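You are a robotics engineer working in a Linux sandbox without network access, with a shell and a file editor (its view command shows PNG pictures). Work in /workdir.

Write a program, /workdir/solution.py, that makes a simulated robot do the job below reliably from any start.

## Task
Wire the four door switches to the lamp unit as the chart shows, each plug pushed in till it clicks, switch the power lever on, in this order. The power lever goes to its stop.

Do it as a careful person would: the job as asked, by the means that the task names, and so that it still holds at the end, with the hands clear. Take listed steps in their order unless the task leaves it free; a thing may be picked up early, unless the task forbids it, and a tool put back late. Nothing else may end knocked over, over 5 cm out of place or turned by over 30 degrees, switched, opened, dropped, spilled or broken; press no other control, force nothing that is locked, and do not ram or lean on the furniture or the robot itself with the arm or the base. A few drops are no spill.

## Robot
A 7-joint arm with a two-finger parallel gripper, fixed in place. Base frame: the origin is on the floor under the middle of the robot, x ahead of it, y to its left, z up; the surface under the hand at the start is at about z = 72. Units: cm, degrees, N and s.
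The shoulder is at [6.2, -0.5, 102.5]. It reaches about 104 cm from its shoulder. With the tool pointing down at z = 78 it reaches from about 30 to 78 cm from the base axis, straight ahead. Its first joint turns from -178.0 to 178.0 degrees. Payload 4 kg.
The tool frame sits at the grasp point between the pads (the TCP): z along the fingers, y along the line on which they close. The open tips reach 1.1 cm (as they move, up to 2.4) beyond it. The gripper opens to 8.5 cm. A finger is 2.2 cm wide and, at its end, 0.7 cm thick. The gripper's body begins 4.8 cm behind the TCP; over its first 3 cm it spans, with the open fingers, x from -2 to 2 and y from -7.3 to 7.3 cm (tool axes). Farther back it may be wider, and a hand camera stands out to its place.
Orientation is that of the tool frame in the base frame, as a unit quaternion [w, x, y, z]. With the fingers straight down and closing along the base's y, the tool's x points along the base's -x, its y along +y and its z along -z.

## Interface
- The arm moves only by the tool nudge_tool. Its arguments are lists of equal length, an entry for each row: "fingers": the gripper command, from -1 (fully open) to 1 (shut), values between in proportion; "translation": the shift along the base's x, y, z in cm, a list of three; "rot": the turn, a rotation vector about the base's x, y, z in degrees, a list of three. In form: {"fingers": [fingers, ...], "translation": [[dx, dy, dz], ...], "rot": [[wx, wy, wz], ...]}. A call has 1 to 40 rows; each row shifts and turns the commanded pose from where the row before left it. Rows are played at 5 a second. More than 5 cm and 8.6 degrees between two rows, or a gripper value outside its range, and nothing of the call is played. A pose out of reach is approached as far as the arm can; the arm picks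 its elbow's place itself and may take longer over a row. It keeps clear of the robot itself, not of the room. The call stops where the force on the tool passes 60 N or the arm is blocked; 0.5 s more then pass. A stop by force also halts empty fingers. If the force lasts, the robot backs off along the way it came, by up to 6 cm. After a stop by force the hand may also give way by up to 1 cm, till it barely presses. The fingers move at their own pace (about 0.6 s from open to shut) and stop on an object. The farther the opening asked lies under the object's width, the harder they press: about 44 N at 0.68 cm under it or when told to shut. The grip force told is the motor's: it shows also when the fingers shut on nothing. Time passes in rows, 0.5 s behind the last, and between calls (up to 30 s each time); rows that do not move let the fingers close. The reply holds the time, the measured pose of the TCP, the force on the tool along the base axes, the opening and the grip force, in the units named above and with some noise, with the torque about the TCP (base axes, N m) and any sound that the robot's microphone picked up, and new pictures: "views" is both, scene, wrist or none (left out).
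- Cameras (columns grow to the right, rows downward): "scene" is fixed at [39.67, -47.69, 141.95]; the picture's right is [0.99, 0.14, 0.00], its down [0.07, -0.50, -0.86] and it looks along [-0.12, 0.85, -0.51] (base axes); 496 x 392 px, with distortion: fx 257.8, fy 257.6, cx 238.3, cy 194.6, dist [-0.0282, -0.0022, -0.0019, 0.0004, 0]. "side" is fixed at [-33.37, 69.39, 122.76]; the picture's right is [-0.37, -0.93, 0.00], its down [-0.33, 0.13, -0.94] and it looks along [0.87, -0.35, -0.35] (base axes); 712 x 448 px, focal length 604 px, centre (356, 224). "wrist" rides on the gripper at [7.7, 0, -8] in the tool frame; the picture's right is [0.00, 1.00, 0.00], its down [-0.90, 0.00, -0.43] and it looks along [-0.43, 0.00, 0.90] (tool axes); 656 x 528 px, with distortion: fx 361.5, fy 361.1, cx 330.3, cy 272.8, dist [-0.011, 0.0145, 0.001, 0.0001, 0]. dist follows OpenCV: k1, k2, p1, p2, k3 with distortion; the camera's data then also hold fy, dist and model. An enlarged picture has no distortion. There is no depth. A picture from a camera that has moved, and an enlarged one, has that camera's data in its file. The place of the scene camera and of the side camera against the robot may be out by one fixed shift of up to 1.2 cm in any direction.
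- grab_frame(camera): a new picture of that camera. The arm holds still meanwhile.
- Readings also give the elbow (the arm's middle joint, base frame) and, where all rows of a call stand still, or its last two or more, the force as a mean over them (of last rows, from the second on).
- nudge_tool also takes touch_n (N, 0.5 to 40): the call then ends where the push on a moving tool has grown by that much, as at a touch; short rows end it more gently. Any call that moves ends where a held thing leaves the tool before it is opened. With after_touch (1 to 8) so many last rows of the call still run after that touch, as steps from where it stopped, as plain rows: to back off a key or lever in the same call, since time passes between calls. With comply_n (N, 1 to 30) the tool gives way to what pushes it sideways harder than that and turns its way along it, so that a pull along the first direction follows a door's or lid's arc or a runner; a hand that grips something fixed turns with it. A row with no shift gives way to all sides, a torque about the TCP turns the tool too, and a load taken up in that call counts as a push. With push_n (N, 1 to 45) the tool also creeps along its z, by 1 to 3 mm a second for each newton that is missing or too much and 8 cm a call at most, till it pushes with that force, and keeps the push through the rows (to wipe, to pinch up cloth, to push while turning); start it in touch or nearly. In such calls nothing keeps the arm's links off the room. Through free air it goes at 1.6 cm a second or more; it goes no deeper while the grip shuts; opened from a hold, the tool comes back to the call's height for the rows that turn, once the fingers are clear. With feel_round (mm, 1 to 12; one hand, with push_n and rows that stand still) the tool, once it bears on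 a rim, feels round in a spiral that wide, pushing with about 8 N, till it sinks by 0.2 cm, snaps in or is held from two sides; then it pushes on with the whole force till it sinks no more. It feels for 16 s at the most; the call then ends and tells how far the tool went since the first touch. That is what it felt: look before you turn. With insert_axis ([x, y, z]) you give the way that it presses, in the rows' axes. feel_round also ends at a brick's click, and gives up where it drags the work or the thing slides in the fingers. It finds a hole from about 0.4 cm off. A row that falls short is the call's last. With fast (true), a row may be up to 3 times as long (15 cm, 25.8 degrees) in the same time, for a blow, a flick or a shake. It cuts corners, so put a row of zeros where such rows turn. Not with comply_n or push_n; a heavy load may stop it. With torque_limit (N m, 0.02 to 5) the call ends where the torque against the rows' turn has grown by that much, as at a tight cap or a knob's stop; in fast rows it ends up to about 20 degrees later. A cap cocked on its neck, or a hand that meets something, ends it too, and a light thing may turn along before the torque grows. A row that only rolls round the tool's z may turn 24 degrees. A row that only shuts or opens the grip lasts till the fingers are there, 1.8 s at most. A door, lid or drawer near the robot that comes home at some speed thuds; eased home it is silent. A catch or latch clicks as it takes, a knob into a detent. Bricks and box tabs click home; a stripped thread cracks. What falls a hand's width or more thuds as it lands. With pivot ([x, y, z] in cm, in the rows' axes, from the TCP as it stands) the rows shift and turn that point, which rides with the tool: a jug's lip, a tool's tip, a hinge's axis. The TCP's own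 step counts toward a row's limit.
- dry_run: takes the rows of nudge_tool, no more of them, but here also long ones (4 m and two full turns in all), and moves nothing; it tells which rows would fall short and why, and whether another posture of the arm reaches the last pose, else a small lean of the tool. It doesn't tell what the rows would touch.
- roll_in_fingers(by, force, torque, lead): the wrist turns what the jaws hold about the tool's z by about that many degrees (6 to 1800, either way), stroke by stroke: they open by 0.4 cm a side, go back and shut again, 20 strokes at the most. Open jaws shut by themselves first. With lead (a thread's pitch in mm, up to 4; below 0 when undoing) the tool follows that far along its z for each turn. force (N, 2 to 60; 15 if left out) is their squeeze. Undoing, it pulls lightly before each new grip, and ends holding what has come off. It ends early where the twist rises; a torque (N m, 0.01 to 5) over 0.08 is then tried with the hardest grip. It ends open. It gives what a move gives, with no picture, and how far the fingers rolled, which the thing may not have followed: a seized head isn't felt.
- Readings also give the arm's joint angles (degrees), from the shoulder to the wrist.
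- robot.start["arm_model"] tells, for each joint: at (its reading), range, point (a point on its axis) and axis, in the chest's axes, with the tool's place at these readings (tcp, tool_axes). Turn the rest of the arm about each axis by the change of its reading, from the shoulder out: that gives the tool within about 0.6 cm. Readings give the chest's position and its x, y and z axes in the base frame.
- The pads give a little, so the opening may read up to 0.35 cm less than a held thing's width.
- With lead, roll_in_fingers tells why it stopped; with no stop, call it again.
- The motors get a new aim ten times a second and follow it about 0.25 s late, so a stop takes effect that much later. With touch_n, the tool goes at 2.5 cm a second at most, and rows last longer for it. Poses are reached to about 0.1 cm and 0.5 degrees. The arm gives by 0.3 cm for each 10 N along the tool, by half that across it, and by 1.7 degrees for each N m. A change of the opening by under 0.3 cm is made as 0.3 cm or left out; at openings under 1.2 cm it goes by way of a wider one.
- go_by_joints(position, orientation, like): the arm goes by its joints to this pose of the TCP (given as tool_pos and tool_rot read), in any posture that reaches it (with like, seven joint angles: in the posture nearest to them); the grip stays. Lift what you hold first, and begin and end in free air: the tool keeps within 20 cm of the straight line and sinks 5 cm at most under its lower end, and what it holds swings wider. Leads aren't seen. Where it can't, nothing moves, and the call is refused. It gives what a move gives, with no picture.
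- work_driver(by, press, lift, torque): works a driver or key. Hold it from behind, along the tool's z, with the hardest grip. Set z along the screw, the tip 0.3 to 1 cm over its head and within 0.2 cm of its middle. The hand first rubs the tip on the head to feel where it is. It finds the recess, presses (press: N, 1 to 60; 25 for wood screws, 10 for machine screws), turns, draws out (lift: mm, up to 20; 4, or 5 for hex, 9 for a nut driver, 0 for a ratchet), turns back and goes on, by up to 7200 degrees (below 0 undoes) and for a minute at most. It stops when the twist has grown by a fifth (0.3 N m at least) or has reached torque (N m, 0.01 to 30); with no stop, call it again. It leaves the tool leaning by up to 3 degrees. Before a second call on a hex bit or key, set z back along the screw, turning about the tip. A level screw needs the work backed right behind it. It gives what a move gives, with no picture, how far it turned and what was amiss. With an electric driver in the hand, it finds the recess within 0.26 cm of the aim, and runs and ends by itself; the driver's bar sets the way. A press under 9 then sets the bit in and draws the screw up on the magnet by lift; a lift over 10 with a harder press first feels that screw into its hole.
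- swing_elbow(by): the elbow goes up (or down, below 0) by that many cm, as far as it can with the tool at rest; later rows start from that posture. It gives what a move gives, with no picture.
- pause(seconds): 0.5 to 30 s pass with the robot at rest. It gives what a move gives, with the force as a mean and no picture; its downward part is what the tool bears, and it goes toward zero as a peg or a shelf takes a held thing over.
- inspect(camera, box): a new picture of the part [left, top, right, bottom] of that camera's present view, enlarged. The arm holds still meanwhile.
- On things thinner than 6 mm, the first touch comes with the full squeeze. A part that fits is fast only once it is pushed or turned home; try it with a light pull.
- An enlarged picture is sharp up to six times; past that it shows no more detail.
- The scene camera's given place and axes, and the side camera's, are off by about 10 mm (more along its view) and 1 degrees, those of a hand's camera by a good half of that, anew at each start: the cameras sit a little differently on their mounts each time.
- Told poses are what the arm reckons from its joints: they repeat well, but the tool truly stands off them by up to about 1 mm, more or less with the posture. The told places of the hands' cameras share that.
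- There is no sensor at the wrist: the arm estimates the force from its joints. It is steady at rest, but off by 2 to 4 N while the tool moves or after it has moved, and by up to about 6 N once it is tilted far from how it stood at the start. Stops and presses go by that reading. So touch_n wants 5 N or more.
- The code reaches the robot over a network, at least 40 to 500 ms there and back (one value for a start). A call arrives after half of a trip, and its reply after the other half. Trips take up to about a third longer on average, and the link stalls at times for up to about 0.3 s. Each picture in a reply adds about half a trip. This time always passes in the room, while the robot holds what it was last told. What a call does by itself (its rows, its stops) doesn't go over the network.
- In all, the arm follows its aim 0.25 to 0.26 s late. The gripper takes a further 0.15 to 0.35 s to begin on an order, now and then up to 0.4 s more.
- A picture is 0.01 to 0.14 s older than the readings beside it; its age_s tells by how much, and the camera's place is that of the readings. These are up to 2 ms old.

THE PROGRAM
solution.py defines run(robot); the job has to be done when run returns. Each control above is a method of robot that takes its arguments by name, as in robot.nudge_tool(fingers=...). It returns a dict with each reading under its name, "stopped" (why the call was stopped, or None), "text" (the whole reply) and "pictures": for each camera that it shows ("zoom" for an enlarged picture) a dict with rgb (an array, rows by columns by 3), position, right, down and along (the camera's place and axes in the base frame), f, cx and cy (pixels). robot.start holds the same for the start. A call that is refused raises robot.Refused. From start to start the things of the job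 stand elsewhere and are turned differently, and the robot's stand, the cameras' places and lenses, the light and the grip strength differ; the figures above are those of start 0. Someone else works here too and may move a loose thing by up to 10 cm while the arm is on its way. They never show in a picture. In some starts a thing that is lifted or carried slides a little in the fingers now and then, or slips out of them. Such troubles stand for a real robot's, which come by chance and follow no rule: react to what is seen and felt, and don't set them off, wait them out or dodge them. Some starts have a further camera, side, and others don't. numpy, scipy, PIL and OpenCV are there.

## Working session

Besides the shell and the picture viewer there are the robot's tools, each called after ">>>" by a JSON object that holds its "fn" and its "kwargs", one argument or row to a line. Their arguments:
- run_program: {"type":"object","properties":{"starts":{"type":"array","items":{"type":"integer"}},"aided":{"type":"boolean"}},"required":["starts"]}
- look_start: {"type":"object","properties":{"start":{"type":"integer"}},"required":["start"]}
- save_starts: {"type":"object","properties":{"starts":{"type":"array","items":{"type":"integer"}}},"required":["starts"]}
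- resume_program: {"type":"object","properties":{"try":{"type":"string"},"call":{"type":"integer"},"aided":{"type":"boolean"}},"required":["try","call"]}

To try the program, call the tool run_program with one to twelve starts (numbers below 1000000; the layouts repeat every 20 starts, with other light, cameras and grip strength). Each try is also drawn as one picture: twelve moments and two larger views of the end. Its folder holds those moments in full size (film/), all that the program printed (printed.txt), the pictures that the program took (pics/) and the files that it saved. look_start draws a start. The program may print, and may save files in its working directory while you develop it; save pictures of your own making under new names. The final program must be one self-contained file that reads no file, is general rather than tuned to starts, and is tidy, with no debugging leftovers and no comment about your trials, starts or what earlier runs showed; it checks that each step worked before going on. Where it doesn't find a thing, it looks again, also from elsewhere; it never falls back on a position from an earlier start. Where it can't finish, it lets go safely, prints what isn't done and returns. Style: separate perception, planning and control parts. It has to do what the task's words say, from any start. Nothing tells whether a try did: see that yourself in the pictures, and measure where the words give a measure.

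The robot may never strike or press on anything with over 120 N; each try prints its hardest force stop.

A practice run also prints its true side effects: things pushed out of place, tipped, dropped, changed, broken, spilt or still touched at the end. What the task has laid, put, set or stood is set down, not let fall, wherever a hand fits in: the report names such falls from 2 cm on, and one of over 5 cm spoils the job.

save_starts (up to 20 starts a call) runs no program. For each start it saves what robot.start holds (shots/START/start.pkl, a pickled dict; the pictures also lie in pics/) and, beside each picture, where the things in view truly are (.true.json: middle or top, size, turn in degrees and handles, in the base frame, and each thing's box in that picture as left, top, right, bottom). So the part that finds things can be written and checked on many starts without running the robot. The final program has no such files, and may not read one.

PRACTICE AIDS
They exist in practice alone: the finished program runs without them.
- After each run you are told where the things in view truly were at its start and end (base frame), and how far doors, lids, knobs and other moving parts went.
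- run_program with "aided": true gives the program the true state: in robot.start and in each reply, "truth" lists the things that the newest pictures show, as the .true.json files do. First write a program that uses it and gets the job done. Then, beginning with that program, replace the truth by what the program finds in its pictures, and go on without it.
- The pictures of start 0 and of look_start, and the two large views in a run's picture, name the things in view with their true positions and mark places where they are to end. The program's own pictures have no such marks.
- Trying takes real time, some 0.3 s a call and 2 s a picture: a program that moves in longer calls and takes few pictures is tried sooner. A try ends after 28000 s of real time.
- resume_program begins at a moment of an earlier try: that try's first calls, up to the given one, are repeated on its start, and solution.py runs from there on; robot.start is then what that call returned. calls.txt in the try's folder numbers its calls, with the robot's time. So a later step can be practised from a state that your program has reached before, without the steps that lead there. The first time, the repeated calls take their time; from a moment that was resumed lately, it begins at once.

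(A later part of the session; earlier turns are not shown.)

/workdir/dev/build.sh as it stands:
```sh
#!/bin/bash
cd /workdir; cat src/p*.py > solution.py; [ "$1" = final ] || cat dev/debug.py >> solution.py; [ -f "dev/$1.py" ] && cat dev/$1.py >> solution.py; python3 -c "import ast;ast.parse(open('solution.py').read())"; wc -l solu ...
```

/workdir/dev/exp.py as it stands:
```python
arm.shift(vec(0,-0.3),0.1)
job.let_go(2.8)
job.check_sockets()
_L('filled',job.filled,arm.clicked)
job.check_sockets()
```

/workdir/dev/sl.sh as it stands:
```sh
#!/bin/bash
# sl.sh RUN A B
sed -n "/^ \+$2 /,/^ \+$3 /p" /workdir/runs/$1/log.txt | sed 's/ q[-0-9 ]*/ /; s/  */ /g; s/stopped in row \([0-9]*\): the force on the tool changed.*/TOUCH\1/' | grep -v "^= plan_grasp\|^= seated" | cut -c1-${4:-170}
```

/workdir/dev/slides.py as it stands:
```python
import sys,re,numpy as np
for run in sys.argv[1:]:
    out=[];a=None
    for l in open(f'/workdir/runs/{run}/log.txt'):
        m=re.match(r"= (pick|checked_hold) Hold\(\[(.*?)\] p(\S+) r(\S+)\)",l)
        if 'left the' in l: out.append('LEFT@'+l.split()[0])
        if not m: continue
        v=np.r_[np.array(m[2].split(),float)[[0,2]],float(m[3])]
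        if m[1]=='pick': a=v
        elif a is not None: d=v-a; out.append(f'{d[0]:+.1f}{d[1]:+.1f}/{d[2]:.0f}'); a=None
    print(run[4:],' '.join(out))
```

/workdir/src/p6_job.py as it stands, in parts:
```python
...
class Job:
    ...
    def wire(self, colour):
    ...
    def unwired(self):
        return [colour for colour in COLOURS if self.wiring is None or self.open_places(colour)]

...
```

>>> {"fn": "run_program", "kwargs": {
  "starts": [141,160,163,165,170,174,176,178],
  "aided": true
}}

```text
start 141: the program ran to its end; ended at 686 s after 277 calls; force stops 0; side effects: white lead a on the floor; picture: runs/044_start141/film.png
truly, at the start (base frame, cm): green test lead middle [52.1, 29.7, 72.2]; green plug middle [58.7, 40.1, 72.6], turned -56.0 degrees; green plug middle [61.3, 36.3, 72.6], turned -56.0 degrees; red test lead middle [16.5, 39.1, 72.2]; red plug middle [9.2, 48.6, 72.6], turned 27.0 degrees; red plug middle [13.3, 50.7, 72.6], turned 27.0 degrees; white test lead middle [32.2, 28.3, 72.2]; white plug middle [36.5, 17.2, 72.6], turned -170.0 degrees; white plug middle [32.0, 16.4, 72.6], turned -170.0 degrees; yellow test lead middle [16.0, 63.5, 72.2]; yellow plug middle [25.3, 71.3, 72.6], turned -69.0 degrees; yellow plug middle [27.0, 67.0, 72.6], turned -69.0 degrees; power lever middle [40.0, 33.9, 81.1], turned to -22.0 degrees (shut -22.0, open 22.0); round mirror knob middle [1.8, 56.2, 72.8], turned -45.0 degrees
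truly, at the end (base frame, cm): green test lead middle [21.7, 35.2, 74.3]; green plug middle [18.6, 51.1, 76.2], turned -45.0 degrees; green plug middle [37.0, 32.7, 76.2], turned -45.0 degrees; red test lead middle [26.6, 32.4, 73.9]; red plug middle [21.4, 48.3, 76.2], turned -45.0 degrees; red plug middle [42.6, 27.1, 76.2], turned -45.0 degrees; white test lead middle [28.2, 15.0, 1.1]; white plug middle [43.2, 10.9, 0.6], turned -115.0 degrees; white plug middle [22.8, 2.2, 5.2], turned 177.0 degrees; yellow test lead middle [26.8, 28.1, 73.8]; yellow plug middle [27.1, 42.6, 76.2], turned -45.0 degrees; yellow plug middle [39.8, 29.9, 76.2], turned -45.0 degrees; power lever middle [40.0, 33.9, 81.1], turned to -22.0 degrees (shut -22.0, open 22.0); round mirror knob middle [1.8, 56.2, 72.8], turned -45.0 degrees; green unlock button middle [-2.8, 60.1, 73.0], turned -51.0 degrees; white guide frame middle [2.5, 67.5, 74.1], turned -47.0 degrees
truly, parts that move: power lever turns from -22 (shut) to 22 (open) degrees: -22 at the start, -22 to -22 on the way, -22 at the end
Not done: the white lead is not plugged in at both ends.
Not done: the power is not switched on.
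real 869 cpu 86

start 160: the program ran to its end; ended at 1360 s after 541 calls; force stops 0; side effects: none; picture: runs/044_start160/film.png
truly, at the start (base frame, cm): green test lead middle [64.8, 34.7, 72.2]; green plug middle [64.3, 46.6, 72.6], turned -9.0 degrees; green plug middle [68.9, 45.9, 72.6], turned -9.0 degrees; red test lead middle [38.9, 42.1, 72.2]; red plug middle [29.3, 49.2, 72.6], turned 52.0 degrees; red plug middle [30.6, 50.3, 72.6], turned 52.0 degrees; white test lead middle [34.1, 36.0, 72.2]; white plug middle [45.7, 33.1, 72.6], turned -121.0 degrees; white plug middle [43.6, 28.5, 72.6], turned -114.0 degrees; yellow test lead middle [35.8, 63.6, 72.3]; yellow plug middle [43.0, 68.2, 72.6], turned -29.0 degrees; yellow plug middle [47.0, 66.0, 72.6], turned -29.0 degrees; power lever middle [50.6, 37.4, 81.1], turned to -22.0 degrees (shut -22.0, open 22.0)
truly, at the end (base frame, cm): green test lead middle [32.0, 39.1, 74.1]; green plug middle [29.2, 54.7, 76.2], turned -45.0 degrees; green plug middle [47.6, 36.3, 76.2], turned -45.0 degrees; red test lead middle [39.2, 37.1, 73.8]; red plug middle [53.2, 30.6, 76.2], turned -45.0 degrees; red plug middle [32.0, 51.8, 76.2], turned -45.0 degrees; white test lead middle [35.9, 41.3, 73.7]; white plug middle [44.8, 39.1, 76.2], turned -45.0 degrees; white plug middle [34.9, 49.0, 76.2], turned -45.0 degrees; yellow test lead middle [36.1, 33.9, 73.5]; yellow plug middle [37.7, 46.2, 76.2], turned -45.0 degrees; yellow plug middle [50.4, 33.4, 76.2], turned -45.0 degrees; power lever middle [51.5, 36.4, 81.1], turned to 22.0 degrees (shut -22.0, open 22.0); scrap tray middle [67.9, 17.0, 74.0], turned -45.0 degrees; wiring chart middle [65.6, 71.5, 85.3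], turned -43.0 degrees
truly, parts that move: power lever turns from -22 (shut) to 22 (open) degrees: -22 at the start, -22 to 22 on the way, 22 at the end
real 1039 cpu 161

start 163: the program ran to its end; ended at 752 s after 295 calls; force stops 0; side effects: yellow lead a on the floor; yellow lead b on the floor; picture: runs/044_start163/film.png
truly, at the start (base frame, cm): green test lead middle [61.0, 23.2, 72.3]; green plug middle [61.9, 34.9, 72.6], turned -40.0 degrees; green plug middle [65.5, 32.0, 72.6], turned -40.0 degrees; red test lead middle [20.7, 36.0, 72.2]; red plug middle [13.6, 45.6, 72.6], turned 26.0 degrees; red plug middle [17.7, 47.6, 72.6], turned 26.0 degrees; white test lead middle [37.6, 33.2, 72.2]; white plug middle [45.8, 24.2, 72.6], turned -159.0 degrees; white plug middle [41.5, 22.5, 72.6], turned -159.0 degrees; yellow test lead middle [30.4, 56.8, 72.2]; yellow plug middle [39.4, 63.3, 72.6], turned -51.0 degrees; yellow plug middle [42.3, 59.7, 72.6], turned -51.0 degrees; power lever middle [50.6, 30.3, 81.1], turned to -22.0 degrees (shut -22.0, open 22.0)
truly, at the end (base frame, cm): green test lead middle [33.3, 31.8, 74.0]; green plug middle [29.2, 47.6, 76.2], turned -45.0 degrees; green plug middle [47.6, 29.2, 76.2], turned -45.0 degrees; red test lead middle [38.6, 29.9, 73.8]; red plug middle [53.2, 23.5, 76.2], turned -45.0 degrees; red plug middle [32.0, 44.7, 76.2], turned -45.0 degrees; white test lead middle [38.2, 33.0, 73.5]; white plug middle [44.8, 32.0, 76.2], turned -45.0 degrees; white plug middle [34.9, 41.9, 76.2], turned -45.0 degrees; yellow test lead middle [46.1, 15.9, 0.3]; yellow plug middle [58.1, 5.7, 0.7], turned -125.0 degrees; yellow plug middle [30.1, 11.3, 0.6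], turned 127.0 degrees; power lever middle [50.6, 30.3, 81.1], turned to -22.0 degrees (shut -22.0, open 22.0); round mirror knob middle [12.4, 52.7, 72.8], turned -45.0 degrees; white guide frame middle [13.1, 64.0, 74.1], turned -47.0 degrees; silver bezel middle [19.8, 70.7, 72.6], turned -42.0 degrees
truly, parts that move: power lever turns from -22 (shut) to 22 (open) degrees: -22 at the start, -22 to -22 on the way, -22 at the end
Not done: the yellow lead is not plugged in at both ends.
Not done: the power is not switched on.
real 609 cpu 78

start 165: the program ran to its end; ended at 1450 s after 532 calls; force stops 0; side effects: none; picture: runs/044_start165/film.png
truly, at the start (base frame, cm): green test lead middle [65.9, 27.1, 72.2]; green plug middle [70.4, 37.5, 72.6], turned -23.0 degrees; green plug middle [74.6, 35.7, 72.6], turned -23.0 degrees; red test lead middle [29.3, 45.1, 72.2]; red plug middle [24.5, 56.0, 72.6], turned 13.0 degrees; red plug middle [29.0, 57.0, 72.6], turned 13.0 degrees; white test lead middle [43.6, 31.9, 72.2]; white plug middle [52.8, 24.3, 72.6], turned -141.0 degrees; white plug middle [49.2, 21.4, 72.6], turned -141.0 degrees; yellow test lead middle [38.1, 69.9, 72.2]; yellow plug middle [44.1, 79.5, 72.6], turned -31.0 degrees; yellow plug middle [48.1, 77.1, 72.6], turned -31.0 degrees; power lever middle [54.1, 40.9, 81.1], turned to -22.0 degrees (shut -22.0, open 22.0)
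truly, at the end (base frame, cm): green test lead middle [36.7, 43.7, 74.8]; green plug middle [51.1, 39.8, 76.2], turned -45.0 degrees; green plug middle [32.7, 58.2, 76.2], turned -45.0 degrees; red test lead middle [41.4, 40.1, 74.5]; red plug middle [56.8, 34.1, 76.2], turned -45.0 degrees; red plug middle [35.6, 55.4, 76.2], turned -45.0 degrees; white test lead middle [39.5, 43.9, 73.6]; white plug middle [38.4, 52.5, 76.2], turned 135.0 degrees; white plug middle [48.3, 42.6, 76.2], turned 135.0 degrees; yellow test lead middle [40.6, 36.2, 74.5]; yellow plug middle [54.0, 37.0, 76.2], turned -45.0 degrees; yellow plug middle [41.2, 49.7, 76.2], turned 135.0 degrees; power lever middle [55.1, 40.0, 81.1], turned to 22.0 degrees (shut -22.0, open 22.0); wiring chart middle [70.4, 63.5, 85.3], turned -45.0 degrees; scrap tray middle [71.4, 20.5, 74.0], turned -45.0 degrees
truly, parts that move: power lever turns from -22 (shut) to 22 (open) degrees: -22 at the start, -22 to 22 on the way, 22 at the end
real 1036 cpu 138

start 170: the program ran to its end; ended at 1205 s after 419 calls; force stops 0; side effects: none; picture: runs/044_start170/film.png
truly, at the start (base frame, cm): green test lead middle [54.0, 24.7, 72.2]; green plug middle [59.3, 34.9, 72.6], turned -31.0 degrees; green plug middle [63.3, 32.5, 72.6], turned -31.0 degrees; red test lead middle [23.3, 33.9, 72.2]; red plug middle [14.2, 41.7, 72.6], turned 39.0 degrees; red plug middle [17.8, 44.5, 72.6], turned 39.0 degrees; white test lead middle [33.1, 22.4, 72.2]; white plug middle [44.9, 23.7, 72.6], turned -95.0 degrees; white plug middle [44.5, 19.1, 72.6], turned -95.0 degrees; yellow test lead middle [22.9, 65.8, 72.2]; yellow plug middle [24.5, 77.2, 72.6], turned -11.0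 degrees; yellow plug middle [29.0, 76.3, 72.6], turned -11.0 degrees; power lever middle [43.5, 37.4, 81.1], turned to -22.0 degrees (shut -22.0, open 22.0); scrap tray middle [60.8, 17.0, 74.0], turned -45.0 degrees
truly, at the end (base frame, cm): green test lead middle [25.0, 39.0, 74.1]; green plug middle [22.1, 54.6, 76.2], turned -45.0 degrees; green plug middle [40.5, 36.3, 76.2], turned -45.0 degrees; red test lead middle [31.5, 37.6, 75.2]; red plug middle [46.2, 30.6, 76.2], turned -45.0 degrees; red plug middle [25.0, 51.8, 76.2], turned -45.0 degrees; white test lead middle [29.5, 38.0, 75.1]; white plug middle [27.8, 49.0, 76.2], turned 135.0 degrees; white plug middle [37.7, 39.1, 76.2], turned 135.0 degrees; yellow test lead middle [33.5, 37.4, 76.0]; yellow plug middle [43.4, 33.4, 76.2], turned -45.0 degrees; yellow plug middle [30.6, 46.2, 76.2], turned -45.0 degrees; power lever middle [44.5, 36.4, 81.1], turned to 22.0 degrees (shut -22.0, open 22.0); wiring chart middle [54.1, 66.3, 85.3], turned -47.0 degrees; scrap tray middle [60.8, 17.0, 74.0], turned -45.0 degrees
truly, parts that move: power lever turns from -22 (shut) to 22 (open) degrees: -22 at the start, -22 to 22 on the way, 22 at the end
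real 935 cpu 84

start 174: the program ran to its end; ended at 760 s after 293 calls; force stops 0; side effects: none; picture: runs/044_start174/film.png
truly, at the start (base frame, cm): green test lead middle [61.4, 26.8, 73.3]; green plug middle [67.3, 34.2, 72.6], turned -50.0 degrees; green plug middle [70.3, 30.7, 72.6], turned -50.0 degrees; red test lead middle [24.3, 43.6, 72.2]; red plug middle [16.7, 52.8, 72.6], turned 28.0 degrees; red plug middle [20.7, 55.0, 72.6], turned 28.0 degrees; white test lead middle [49.8, 30.9, 72.2]; white plug middle [58.7, 23.0, 72.6], turned -143.0 degrees; white plug middle [55.0, 20.2, 72.6], turned -143.0 degrees; yellow test lead middle [31.7, 66.3, 72.3]; yellow plug middle [41.5, 71.9, 72.6], turned -61.0 degrees; yellow plug middle [43.8, 67.9, 72.6], turned -61.0 degrees; power lever middle [54.1, 40.9, 81.1], turned to -22.0 degrees (shut -22.0, open 22.0)
truly, at the end (base frame, cm): green test lead middle [39.2, 45.8, 74.8]; green plug middle [51.1, 39.8, 76.2], turned -45.0 degrees; green plug middle [32.7, 58.2, 76.2], turned -45.0 degrees; red test lead middle [40.7, 39.4, 73.9]; red plug middle [35.6, 55.4, 76.2], turned -45.0 degrees; red plug middle [56.8, 34.2, 76.2], turned -45.0 degrees; white test lead middle [41.6, 43.9, 73.5]; white plug middle [48.3, 42.6, 76.2], turned -45.0 degrees; white plug middle [38.4, 52.5, 76.2], turned -45.0 degrees; yellow test lead middle [27.1, 85.1, 73.4]; yellow plug middle [20.3, 77.5, 73.0], turned -12.0 degrees; yellow plug middle [28.8, 71.2, 72.7], turned -20.0 degrees; power lever middle [54.1, 40.9, 81.1], turned to -22.0 degrees (shut -22.0, open 22.0); round mirror knob middle [15.9, 63.3, 72.8], turned -45.0 degrees; green unlock button middle [11.3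, 67.2, 73.0], turned -51.0 degrees; white guide frame middle [16.6, 74.5, 74.1], turned -47.0 degrees
truly, parts that move: power lever turns from -22 (shut) to 22 (open) degrees: -22 at the start, -22 to -22 on the way, -22 at the end
Not done: the yellow lead is not plugged in at both ends.
Not done: the power is not switched on.
real 582 cpu 85

start 176: the program ran to its end; ended at 1168 s after 418 calls; force stops 0; side effects: none; picture: runs/044_start176/film.png
truly, at the start (base frame, cm): green test lead middle [51.7, 17.7, 72.2]; green plug middle [58.0, 27.8, 72.6], turned -43.0 degrees; green plug middle [61.3, 24.6, 72.6], turned -43.0 degrees; red test lead middle [31.4, 40.1, 72.2]; red plug middle [20.8, 44.7, 72.6], turned 63.0 degrees; red plug middle [22.9, 48.8, 72.6], turned 63.0 degrees; white test lead middle [29.5, 26.5, 72.2]; white plug middle [41.1, 23.6, 72.6], turned -115.0 degrees; white plug middle [39.1, 19.4, 72.6], turned -115.0 degrees; yellow test lead middle [25.4, 68.9, 72.2]; yellow plug middle [34.0, 77.6, 72.6], turned -76.0 degrees; yellow plug middle [35.1, 73.2, 72.6], turned -76.0 degrees; power lever middle [47.0, 33.8, 81.1], turned to -22.0 degrees (shut -22.0, open 22.0); scrap tray middle [64.3, 13.4, 74.0], turned -45.0 degrees
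truly, at the end (base frame, cm): green test lead middle [28.6, 35.4, 74.1]; green plug middle [25.7, 51.1, 76.2], turned -45.0 degrees; green plug middle [44.1, 32.7, 76.2], turned -45.0 degrees; red test lead middle [33.5, 32.3, 74.0]; red plug middle [28.5, 48.3, 76.2], turned -45.0 degrees; red plug middle [49.7, 27.1, 76.2], turned -45.0 degrees; white test lead middle [28.7, 32.8, 73.4]; white plug middle [31.3, 45.5, 76.2], turned -45.0 degrees; white plug middle [41.2, 35.6, 76.2], turned -45.0 degrees; yellow test lead middle [37.1, 33.6, 73.7]; yellow plug middle [46.9, 29.9, 76.2], turned -45.0 degrees; yellow plug middle [34.2, 42.6, 76.2], turned -45.0 degrees; power lever middle [48.0, 32.9, 81.1], turned to 22.0 degrees (shut -22.0, open 22.0); wiring chart middle [68.5, 56.8, 85.3], turned -32.0 degrees; scrap tray middle [64.3, 13.4, 74.0], turned -45.0 degrees
truly, parts that move: power lever turns from -22 (shut) to 22 (open) degrees: -22 at the start, -22 to 22 on the way, 22 at the end
real 892 cpu 97

start 178: the program ran to its end; ended at 2015 s after 820 calls; force stops 1, the hardest at 60 N; side effects: none; picture: runs/044_start178/film.png
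truly, at the start (base frame, cm): green test lead middle [58.3, 31.4, 72.2]; green plug middle [68.3, 37.9, 72.6], turned -68.0 degrees; green plug middle [70.0, 33.7, 72.6], turned -68.0 degrees; red test lead middle [29.3, 44.4, 72.2]; red plug middle [17.4, 45.3, 72.6], turned 75.0 degrees; red plug middle [18.6, 49.7, 72.6], turned 75.0 degrees; white test lead middle [28.1, 37.4, 72.2]; white plug middle [40.0, 36.8, 72.6], turned -104.0 degrees; white plug middle [38.9, 32.4, 72.6], turned -104.0 degrees; yellow test lead middle [31.3, 67.2, 72.3]; yellow plug middle [38.9, 68.5, 72.6], turned -44.0 degrees; yellow plug middle [42.2, 65.3, 72.6], turned -44.0 degrees; power lever middle [47.0, 40.9, 81.1], turned to -22.0 degrees (shut -22.0, open 22.0)
truly, at the end (base frame, cm): green test lead middle [30.0, 43.1, 74.4]; green plug middle [25.7, 58.2, 76.2], turned -45.0 degrees; green plug middle [44.1, 39.8, 76.2], turned -45.0 degrees; red test lead middle [37.4, 43.0, 74.9]; red plug middle [49.7, 34.1, 76.2], turned -45.0 degrees; red plug middle [28.5, 55.3, 76.2], turned -44.0 degrees; white test lead middle [35.3, 45.1, 73.7]; white plug middle [41.2, 42.6, 76.2], turned -44.0 degrees; white plug middle [31.3, 52.5, 76.2], turned -45.0 degrees; yellow test lead middle [38.5, 40.1, 76.4]; yellow plug middle [46.9, 37.0, 76.2], turned 135.0 degrees; yellow plug middle [34.2, 49.7, 76.2], turned -45.0 degrees; power lever middle [48.0, 40.0, 81.1], turned to 22.0 degrees (shut -22.0, open 22.0); scrap tray middle [64.4, 20.5, 74.0], turned -45.0 degrees; wiring chart middle [58.6, 72.7, 85.3], turned -39.0 degrees
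truly, parts that move: power lever turns from -22 (shut) to 22 (open) degrees: -22 at the start, -22 to 22 on the way, 22 at the end
real 1659 cpu 194
```

```bash
cd /workdir; for s in 141 163 174 178; do python3 dev/summ.py 044_start$s 2>&1 | sed 's/\[(\[[^L]*m[01]\.[0-9])\]//; s/! DRY [^ ]*/DRY/g; s/ J@[0-9]*//g' | cut -c1-200 | tail -32; done; grep "^= search" runs/044_start141/log.txt | head -4 | cut -c1-220
```

```text
##### 044_start141

35 t90  L([11.0 -11.] t0) white INdoor2 ! DROP 9 [12. -12. 50.] THUD@43 lay_aside@44 put_down@44 plug_in:NO@46
58 t162 []
60 t167  L([7.0 -11.] t0) red INdoor1 OK
82 t271  red INlamp3 OK
102 t317  L([-30. -11.] t0) yellow INlamp2 heldp4.5r0 OK
122 t419  yellow INdoor3 OK
140 t463  L([-33. -11.] t0) green INlamp1 OK
160 t571  green INdoor0 OK check_sockets@178
190 t642 [] check_sockets@194
##### 044_start163
 DRY
35 t86  roll8 L([10.9 -11.] t0) white INdoor2 heldp4.5r0 OK
55 t177  white INlamp0 OK
74 t226  L([6.9 -11.] t0) red INdoor1 ! DROP 10 [-16. -9. 50.] THUD@86 lay_aside@87 put_down@87 plug_in:NO@89
91 t293  L([-27. -11.] t0) red INlamp3 OK
110 t378  red INdoor1 OK
128 t424  L([12.9 -11.] t0) yellow INdoor3 ! DROP 15 [-4. -9. 36.] THUD@137 THUD@138 lay_aside@138 put_down@138 plug_in:NO@140
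152 t526 []
154 t531  L([-33. -11.] t0) green INlamp1 OK
172 t633  green INdoor0 OK check_sockets@192
204 t706 [] check_sockets@208
##### 044_start174
 DRY
38 t86  L([11. -11.] t0) white INdoor2 OK
56 t175  white INlamp0 OK
74 t222  L([7. -11.] t0) red INdoor1 OK
95 t326  red INlamp3 OK
115 t377  plan_grasp:NO@115 plan_grasp:NO@115 yellow Drag([-34.3 8.0 0.] y150 by [-0. -21. 0.]) DRY
128 t424  plan_grasp:NO@128 plan_grasp:NO@128 yellow Drag([-35.9 5.5 0.] y148 by [-0. -21. 0.])
143 t457  plan_grasp:NO@143 DRY L([13. -11.] t0) yellow INdoor3 ! DROP 7 [-32. 10. 56.] THUD@154 lay_aside@155 put_down@155 plug_in:NO@157
159 t522  plan_grasp:NO@159 plan_grasp:NO@159 plan_drag:NO@164 plan_drag:NO@166
168 t565  roll8 roll-14 L([-33. -11.] t0) green INlamp1 OK
186 t670  green INdoor0 OK check_sockets@204
206 t719  plan_grasp:NO@206 plan_grasp:NO@206 plan_drag:NO@208 plan_drag:NO@210 check_sockets@214
   x 3
96 t240 
98 t246  DRY L([11. -11.] t0) white INdoor2 OK
119 t346  white INlamp0 OK
137 t392  L([7. -11.] t0) red INdoor1 heldp3.4r0 OK
156 t496  red INlamp3 OK
173 t539  plan_grasp:NO@173 plan_grasp:NO@173 plan_drag:NO@175 yellow Drag([-35.1 10.6 0.] y92 by [-0. -21. 0.])
193 t598  roll-20 plan_grasp:NO@193 DRY L([13. -11.] t0) yellow INdoor3 pick:NO@203 plug_in:NO@203
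205 t634  roll-20 plan_grasp:NO@205 L([-31. -11.] t0) yellow INlamp2 pick:NO@214 plug_in:NO@214
216 t657  plan_grasp:NO@216 yellow Drag([-29.9 -3.1 0.] y-163 by [-2.0 -5.6 0.])
231 t684  roll-20 L([13. -11.] t0) yellow INdoor3 ! DROP 10 [-11. -5. 56.] THUD@240 lay_aside@241 put_down@241 plug_in:NO@243
255 t770  L([-31. -11.] t0) yellow INlamp2 between_fingers@257 plug_in:NO@263
275 t816  lay_out_anew@275 L([-23. -11.] t-50) between_fingers@277 lay_aside@284 put_down@285
291 t900  L([-36. -11.] t-50) yellow INdoor3 pick:NO@302 plug_in:NO@302
304 t942  DRY L([5. -11.] t-50) yellow INdoor3 pick:NO@315 plug_in:NO@315
317 t975  L([13. -11.] t-50) yellow INdoor3 ! DROP 15 [-2. -5. 36.] THUD@326 lay_aside@327 put_down@327 plug_in:NO@329
331 t1031  plan_grasp:NO@331 L([-29. -13.] t-50) yellow INlamp2 between_fingers@333 plug_in:NO@339
341 t1057  plan_grasp:NO@341 lay_out_anew@341 L([-18. -13.] t50) between_fingers@343 lay_aside@350 put_down@351
357 t1148  roll-14 L([-33. -11.] t0) green INlamp1 OK
375 t1257  green INdoor0 OK push_home:NO@399 check_sockets@403
405 t1325  L([-36. -9.] t50) yellow INdoor3 pick:NO@413 plug_in:NO@413
415 t1343  L([5. -11.] t50) yellow INdoor3 plug_in:NO@427
429 t1367  L([13. -11.] t0) yellow INdoor3 carry:NO@440 lay_aside@440 put_down@441 plug_in:NO@445
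451 t1412  L([-39. -13.] t0) yellow INdoor3 plug_in:NO@459
463 t1438  L([-18. -13.] t-50) yellow INlamp2 between_fingers@465 carry:NO@471 lay_aside@471 put_down@471 plug_in:NO@473
475 t1468  L([5. -11.] t-50) yellow INdoor3 carry:NO@483 lay_aside@483 LEFT@485 carry:NO@485 put_down@485 plug_in:NO@489
493 t1508  L([13. -11.] t-50) yellow INdoor3 between_fingers@495 POP@500 carry:NO@501 lay_aside@501 put_down@502 plug_in:NO@506 check_sockets@518
524 t1580  L([-29. -9.] t-50) yellow INlamp2 checked_hold:NO@536 lay_aside@536 put_down@538 plug_in:NO@542
544 t1696  DRY L([-26. -13.] t-50) yellow INlamp2 heldp-4.1r0 OK
566 t1808  yellow INdoor3 heldp3.8r0 OK
584 t1854  plan_grasp:NO@584 L([-33. -11.] t0) green INlamp1 OK
603 t1950  green INdoor0 OK check_sockets@623
= search [Plug([  5.63 -15.46   0.65] y-124 p0.0 r0 m0.98), Plug([  8.18 -11.71   0.65] y-124 p0.0 r0 m0.96)] | true w[  8.15 -11.63   0.55] -125/90h1.3 w[  5.54 -15.38   0.55] -125/90h1.3
= search [] | true w[ 17.34 -11.8  -71.45] -70/90h1.3 w[  6.45 -34.77 -66.75] -153/75h2.2
= search [Plug([-30.67  -4.96   0.65] y72 p0.0 r0 m0.91), Plug([-32.02  -9.46   0.65] y72 p0.0 r0 m0.88)] | true r[-32.3   -9.37   0.55] 72/90h1.3 r[-30.9   -4.98   0.55] 72/90h1.3
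= search [Plug([  2.03 -10.51   0.65] y-68 p0.0 r0 m0.91)] | true r[-24.05  -1.34   4.15] 0/90h1.4 r[  2.07 -10.44   0.55] -68/90h1.3
```

```bash
cd /workdir; python3 dev/slides.py $(cd runs; ls -d 039* 040* 041*) | cut -c1-170; dev/sl.sh 044_start178 30 96 150 | grep "^[=>!]" | cut -c1-150 | head -24
```

```text
start61 -0.0+0.1/-4 -0.0-0.0/1 -0.1+0.1/-0 -0.1+0.0/-0 -0.1+0.1/-9 -0.3+0.1/-1 -0.1+0.1/-4 -0.2+0.0/-0
start66 +0.0+0.1/-4 -0.0+0.1/-4 -0.0-0.0/-5 -0.0-0.0/0 -0.1+0.1/-9 +0.1-0.2/9 +0.0+0.1/-6 +0.1+0.0/0 -0.1+0.0/-1
start68 -0.1+0.1/-0 -0.1+0.0/0 -0.0+0.0/-2 -0.1-0.0/0 -0.0+0.0/0 -0.1-0.0/-0 +0.0-0.1/0 -0.0+0.0/0
start70 +0.0-0.1/1 +0.0-0.0/0 +0.1+0.0/0 +0.1-0.1/4 +0.0-0.1/-0 +0.0-0.1/6 +0.0-0.0/0 +0.0+0.0/-0
start72 -0.0-0.1/1 -0.1-0.0/0 -0.0-0.0/0 -0.0-0.0/-0 +0.0-0.0/0 +0.0-0.1/0 -0.0+0.0/0 -0.1-0.0/0
start74 +0.0+0.0/0 -0.0+0.0/0 -0.0+0.0/0 +0.0+0.0/1 -0.0+0.0/-0 +0.1-0.0/-2 -0.0-0.0/0 +0.1-0.1/2
start76 -0.0+0.0/-3 +0.0-0.0/0 +0.1-0.1/-2 +0.0-0.1/1 -0.0-0.0/-1 -0.1+0.1/0 +0.1-0.1/-0 -0.0-0.1/1 -0.0-0.0/0
start77 -0.0+0.1/-6 -0.1+0.0/-0 -0.1+0.0/0 +0.1+0.0/-0 -0.2+0.1/-1 +0.0+0.1/-2 +0.0-0.1/-2 -0.0-0.1/2
start79 -0.0+0.0/-2 -0.4+0.3/-12 -0.2+0.0/-1 -0.0-0.0/0 -0.0+0.0/-0 +0.0+0.0/-1 -0.1+0.0/-0 -0.2+0.0/-0
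start902 +0.1-0.0/0 +0.1-0.1/0 -0.0-0.1/-0 +0.1-0.1/-0 -0.1+0.0/0 -0.1+0.0/0 -0.1+0.0/-0 -0.0-0.1/-0 -0.0-0.0/0
start915 +0.0-0.1/-0 -0.1-0.1/-4 -0.0-0.0/0 +0.0-0.1/0 +0.1-0.1/1 -0.1-0.0/0 -0.0+0.0/0 +0.0-0.0/0
start98 +0.1-0.0/0 +0.1-0.1/0 -0.2+0.1/-1 +0.0+0.0/0 -0.2+0.0/-0 -0.0+0.0/-0 -0.0+0.0/0 -0.2+0.1/-1
start100 -0.1+0.0/-1 -0.1+0.1/-0 +0.1+0.0/-0 -0.1+0.1/-0 -0.1+0.1/-8 -0.1+0.0/0 -0.1+0.3/-3 -0.1+0.0/0
start103 +0.1+0.0/0 +0.0-0.1/0 -0.0-0.1/-2 -0.0+0.1/-0 -0.1+0.0/-1 -0.0-0.0/-0 -0.0+0.0/-4 -0.1+0.1/-3
start104 +0.0+0.0/-0 +0.0-0.0/-0 -0.1+0.0/-1 -0.0+0.0/0 -0.0+0.0/-5 -0.1+0.1/-4 -0.1-0.0/0 -0.1+0.0/-0
start105 -0.1+0.0/-3 -0.1-0.1/1 -0.0-0.0/-5 -0.0-0.1/0 -0.1-0.2/-0 -0.1-0.0/-2 -0.1-0.1/0 -0.1-0.0/-0
start107 +0.1-0.0/0 +0.1-0.1/0 -0.1+0.0/-0 +0.0-0.1/0 +0.0-0.2/0 +0.0-0.1/-0 +0.0-0.0/-0 -0.1+0.0/-0
start109 -0.0-0.1/0 -0.1-0.0/0 -0.1+0.0/0 -0.1-0.1/0 -0.1-0.1/0 -0.1-0.0/0 -0.1-0.1/0 -0.1-0.0/0
start111 -0.1+0.0/-2 -0.1+0.0/0 -0.1+0.1/-7 -0.0-0.0/-0 -0.0-0.0/-0 -0.1+0.1/-0 +0.0+0.0/0 -0.1+0.2/-6
start113 +0.1-0.1/0 -0.0-0.1/-0 -0.2+0.1/-4 +0.1-0.1/0 +0.0+0.2/-4 +0.0+0.0/-4 +0.1-0.0/-4 -0.1+0.0/0
start123 +0.0-0.1/-3 +0.0-0.3/0 +0.0-0.2/1 +0.1-0.1/-1 -0.1+0.1/-3 +0.0-0.2/1 +0.1-0.2/-5 +0.2-0.4/6 +0.2-0.2/2 -0.0-0.0/0
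start127 -0.1+0.0/-0 -0.1-0.1/-0 -0.1+0.0/0 -0.0+0.0/0 +0.0-0.1/0 -0.1+0.0/0 -0.0+0.0/0 -0.1-0.0/0
start129 +0.1-0.1/0 +0.0+0.0/-0 -0.0-0.0/0 +0.1-0.1/0 -0.0-0.1/0 +0.1-0.1/0 -0.0-0.0/0 -0.0-0.0/-0
start149 +0.0+0.1/0 +0.0-0.1/0 -0.0-0.1/-0 +0.0-0.2/4 -0.0+0.0/-2 +0.0-0.0/-1 -0.1+0.0/-1 -0.1-0.0/0
> move_aside red red Plug([-24.15 -15.34 0.65] y120 p0.0 r0 m0.95) Grasp(Pose([-23.44 -14.94 2.71] y120 p10 r0) o3.0)
= refine_plug Plug([-24.13 -15.33 0.65] y120 p0.0 r0 m0.98) | true r[-24.15 -15.33 0.58] 120/90h1.3 r[-26.42 -11.37 0.58] 120/90h1.3
= between_fingers False | true r[-24.15 -15.33 0.58] 120/90h1.3 r[-26.42 -11.37 0.58] 120/90h1.3
= lower_onto -0.08 
= pick Hold([-0.49 0. 2.16] p10.0 r-0) | true r[-24.15 -15.33 0.68] 120/90h1.3 r[-26.42 -11.37 0.58] 120/90h1.3
> lay_aside red Hold([-0.49 0. 2.16] p10.0 r-0) red 15.00
> carry [Pose([-23.39 -14.89 5.54] y120 p10 r0), Pose([-24.31 -12.87 5.54] y106 p10 r0), Pose([-25.28 -10.75 5.54] y101 p10 r0), Pose([-26.27 -8.62 5.
= carry True 
> put_down red Hold([-0.49 0. 2.16] p10.0 r-0)
= put_down None | true r[-37.46 -8.39 0.68] 101/90h1.3 r[-28.97 -12.42 0.58] 178/90h1.3
= lay_aside None | true r[-37.46 -8.39 0.68] 101/90h1.3 r[-28.97 -12.42 0.58] 178/90h1.3
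= move_aside None | true r[-37.46 -8.39 0.68] 101/90h1.3 r[-28.97 -12.42 0.58] 178/90h1.3
= search [Plug([-28.95 -12.34 0.65] y-180 p0.0 r0 m0.93), Plug([-37.5 -8.44 0.65] y100 p0.0 r0 m0.89)] | true r[-37.46 -8.39 0.68] 101/90h1.3 r[-28.97
= plan_drag Drag([-28.83 -8.2 0. ] y-7 by [ 5.2 -3. 0. ]) | true r[-37.46 -8.39 0.68] 101/90h1.3 r[-28.97 -12.42 0.58] 178/90h1.3
> drag red Drag([-28.83 -8.2 0. ] y-7 by [ 5.2 -3. 0. ])
= locate_cord [[-28.83 -8.2 0. ], -7.00] | true r[-37.46 -8.39 0.68] 101/90h1.3 r[-28.97 -12.42 0.58] 178/90h1.3
= between_fingers False | true r[-37.46 -8.39 0.68] 101/90h1.3 r[-28.97 -12.42 0.58] 178/90h1.3
= lower_onto 0.50 
= drag None | true r[-34.2 -8.42 0.58] 98/90h1.3 r[-24.17 -15.38 0.58] 179/90h1.3
= search [Plug([-24.3 -15.49 0.65] y-180 p0.0 r0 m0.93), Plug([-34.2 -8.29 0.65] y96 p0.0 r0 m0.91)] | true r[-34.2 -8.42 0.58] 98/90h1.3 r[-24.17 -15
= plan_drag Drag([-24.3 -11.34 0. ] y-3 by [-3.86 4.6 0. ]) | true r[-34.2 -8.42 0.58] 98/90h1.3 r[-24.17 -15.38 0.58] 179/90h1.3
> drag red Drag([-24.3 -11.34 0. ] y-3 by [-3.86 4.6 0. ])
= locate_cord [[-24.2 -11.35 0. ], -0.50] | true r[-34.2 -8.42 0.58] 98/90h1.3 r[-24.17 -15.38 0.58] 179/90h1.3
= between_fingers False | true r[-34.2 -8.42 0.58] 98/90h1.3 r[-24.17 -15.38 0.58] 179/90h1.3
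```

```bash
cd /workdir; cat dev/e3.py; grep -v dry_run runs/042_start141/calls.txt | sed -n '59p;112p'
```

```text
import json as _js
def _run(robot):
    V=_js.load(open('/workdir/dev/var.json'))
    W={'green':{'door':0,'lamp':1},'red':{'door':1,'lamp':3},'white':{'door':2,'lamp':0},'yellow':{'door':3,'lamp':2}}
    job=_resume(robot,V['run'],V['n'],{tuple(p):c for c,*ps in V.get('filled',[]) for p in ps}); arm=job.arm
    exec(open('/workdir/dev/exp.py').read(),{**globals(),**locals()})
85 170.4 s nudge_tool
158 332.9 s nudge_tool
```

```bash
cd /workdir; echo '{"run":"042_start141","n":59}' > dev/var.json; cat > dev/exp.py <<'E'
job.wire('white'); print('unwired',job.unwired())
E
dev/build.sh e3
```

```text
2173 solution.py
```

>>> {"fn": "resume_program", "kwargs": {
  "try": "042_start141",
  "call": 85,
  "aided": true
}}

```text
start 141: the program ran to its end; ended at 345 s after 68 calls; force stops 0; side effects: none; picture: runs/045_start141/film.png
truly, at the start (base frame, cm): green test lead middle [52.1, 29.7, 72.2]; green plug middle [58.7, 40.1, 72.6], turned -56.0 degrees; green plug middle [61.3, 36.3, 72.6], turned -56.0 degrees; red test lead middle [16.5, 39.1, 72.2]; red plug middle [9.2, 48.6, 72.6], turned 27.0 degrees; red plug middle [13.3, 50.7, 72.6], turned 27.0 degrees; white test lead middle [32.2, 28.3, 72.2]; white plug middle [36.5, 17.2, 72.6], turned -170.0 degrees; white plug middle [32.0, 16.4, 72.6], turned -170.0 degrees; yellow test lead middle [16.0, 63.5, 72.2]; yellow plug middle [25.3, 71.3, 72.6], turned -69.0 degrees; yellow plug middle [27.0, 67.0, 72.6], turned -69.0 degrees; power lever middle [40.0, 33.9, 81.1], turned to -22.0 degrees (shut -22.0, open 22.0); round mirror knob middle [1.8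, 56.2, 72.8], turned -45.0 degrees
truly, at the end (base frame, cm): green test lead middle [52.1, 29.7, 72.2]; green plug middle [58.7, 40.1, 72.6], turned -56.0 degrees; green plug middle [61.3, 36.3, 72.6], turned -56.0 degrees; red test lead middle [16.5, 39.1, 72.2]; red plug middle [9.2, 48.6, 72.6], turned 27.0 degrees; red plug middle [13.3, 50.7, 72.6], turned 27.0 degrees; white test lead middle [21.3, 33.1, 73.5]; white plug middle [24.3, 45.5, 76.2], turned -45.0 degrees; white plug middle [34.2, 35.6, 76.2], turned -45.0 degrees; yellow test lead middle [16.0, 63.5, 72.2]; yellow plug middle [25.3, 71.3, 72.6], turned -69.0 degrees; yellow plug middle [27.0, 67.0, 72.6], turned -69.0 degrees; power lever middle [40.0, 33.9, 81.1], turned to -22.0 degrees (shut -22.0, open 22.0); scrap tray middle [57.3, 13.4, 74.0], turned -45.0 degrees; wiring chart middle [52.3, 69.2, 85.3], turned -40.0 degrees; round mirror knob middle [1.8, 56.2, 72.8], turned -45.0 degrees
truly, parts that move: power lever turns from -22 (shut) to 22 (open) degrees: -22 at the start, -22 to -22 on the way, -22 at the end
unwired ['red', 'yellow', 'green']
real 145 cpu 23
```

```bash
cd /workdir; dev/build.sh
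```

```text
2167 solution.py
```

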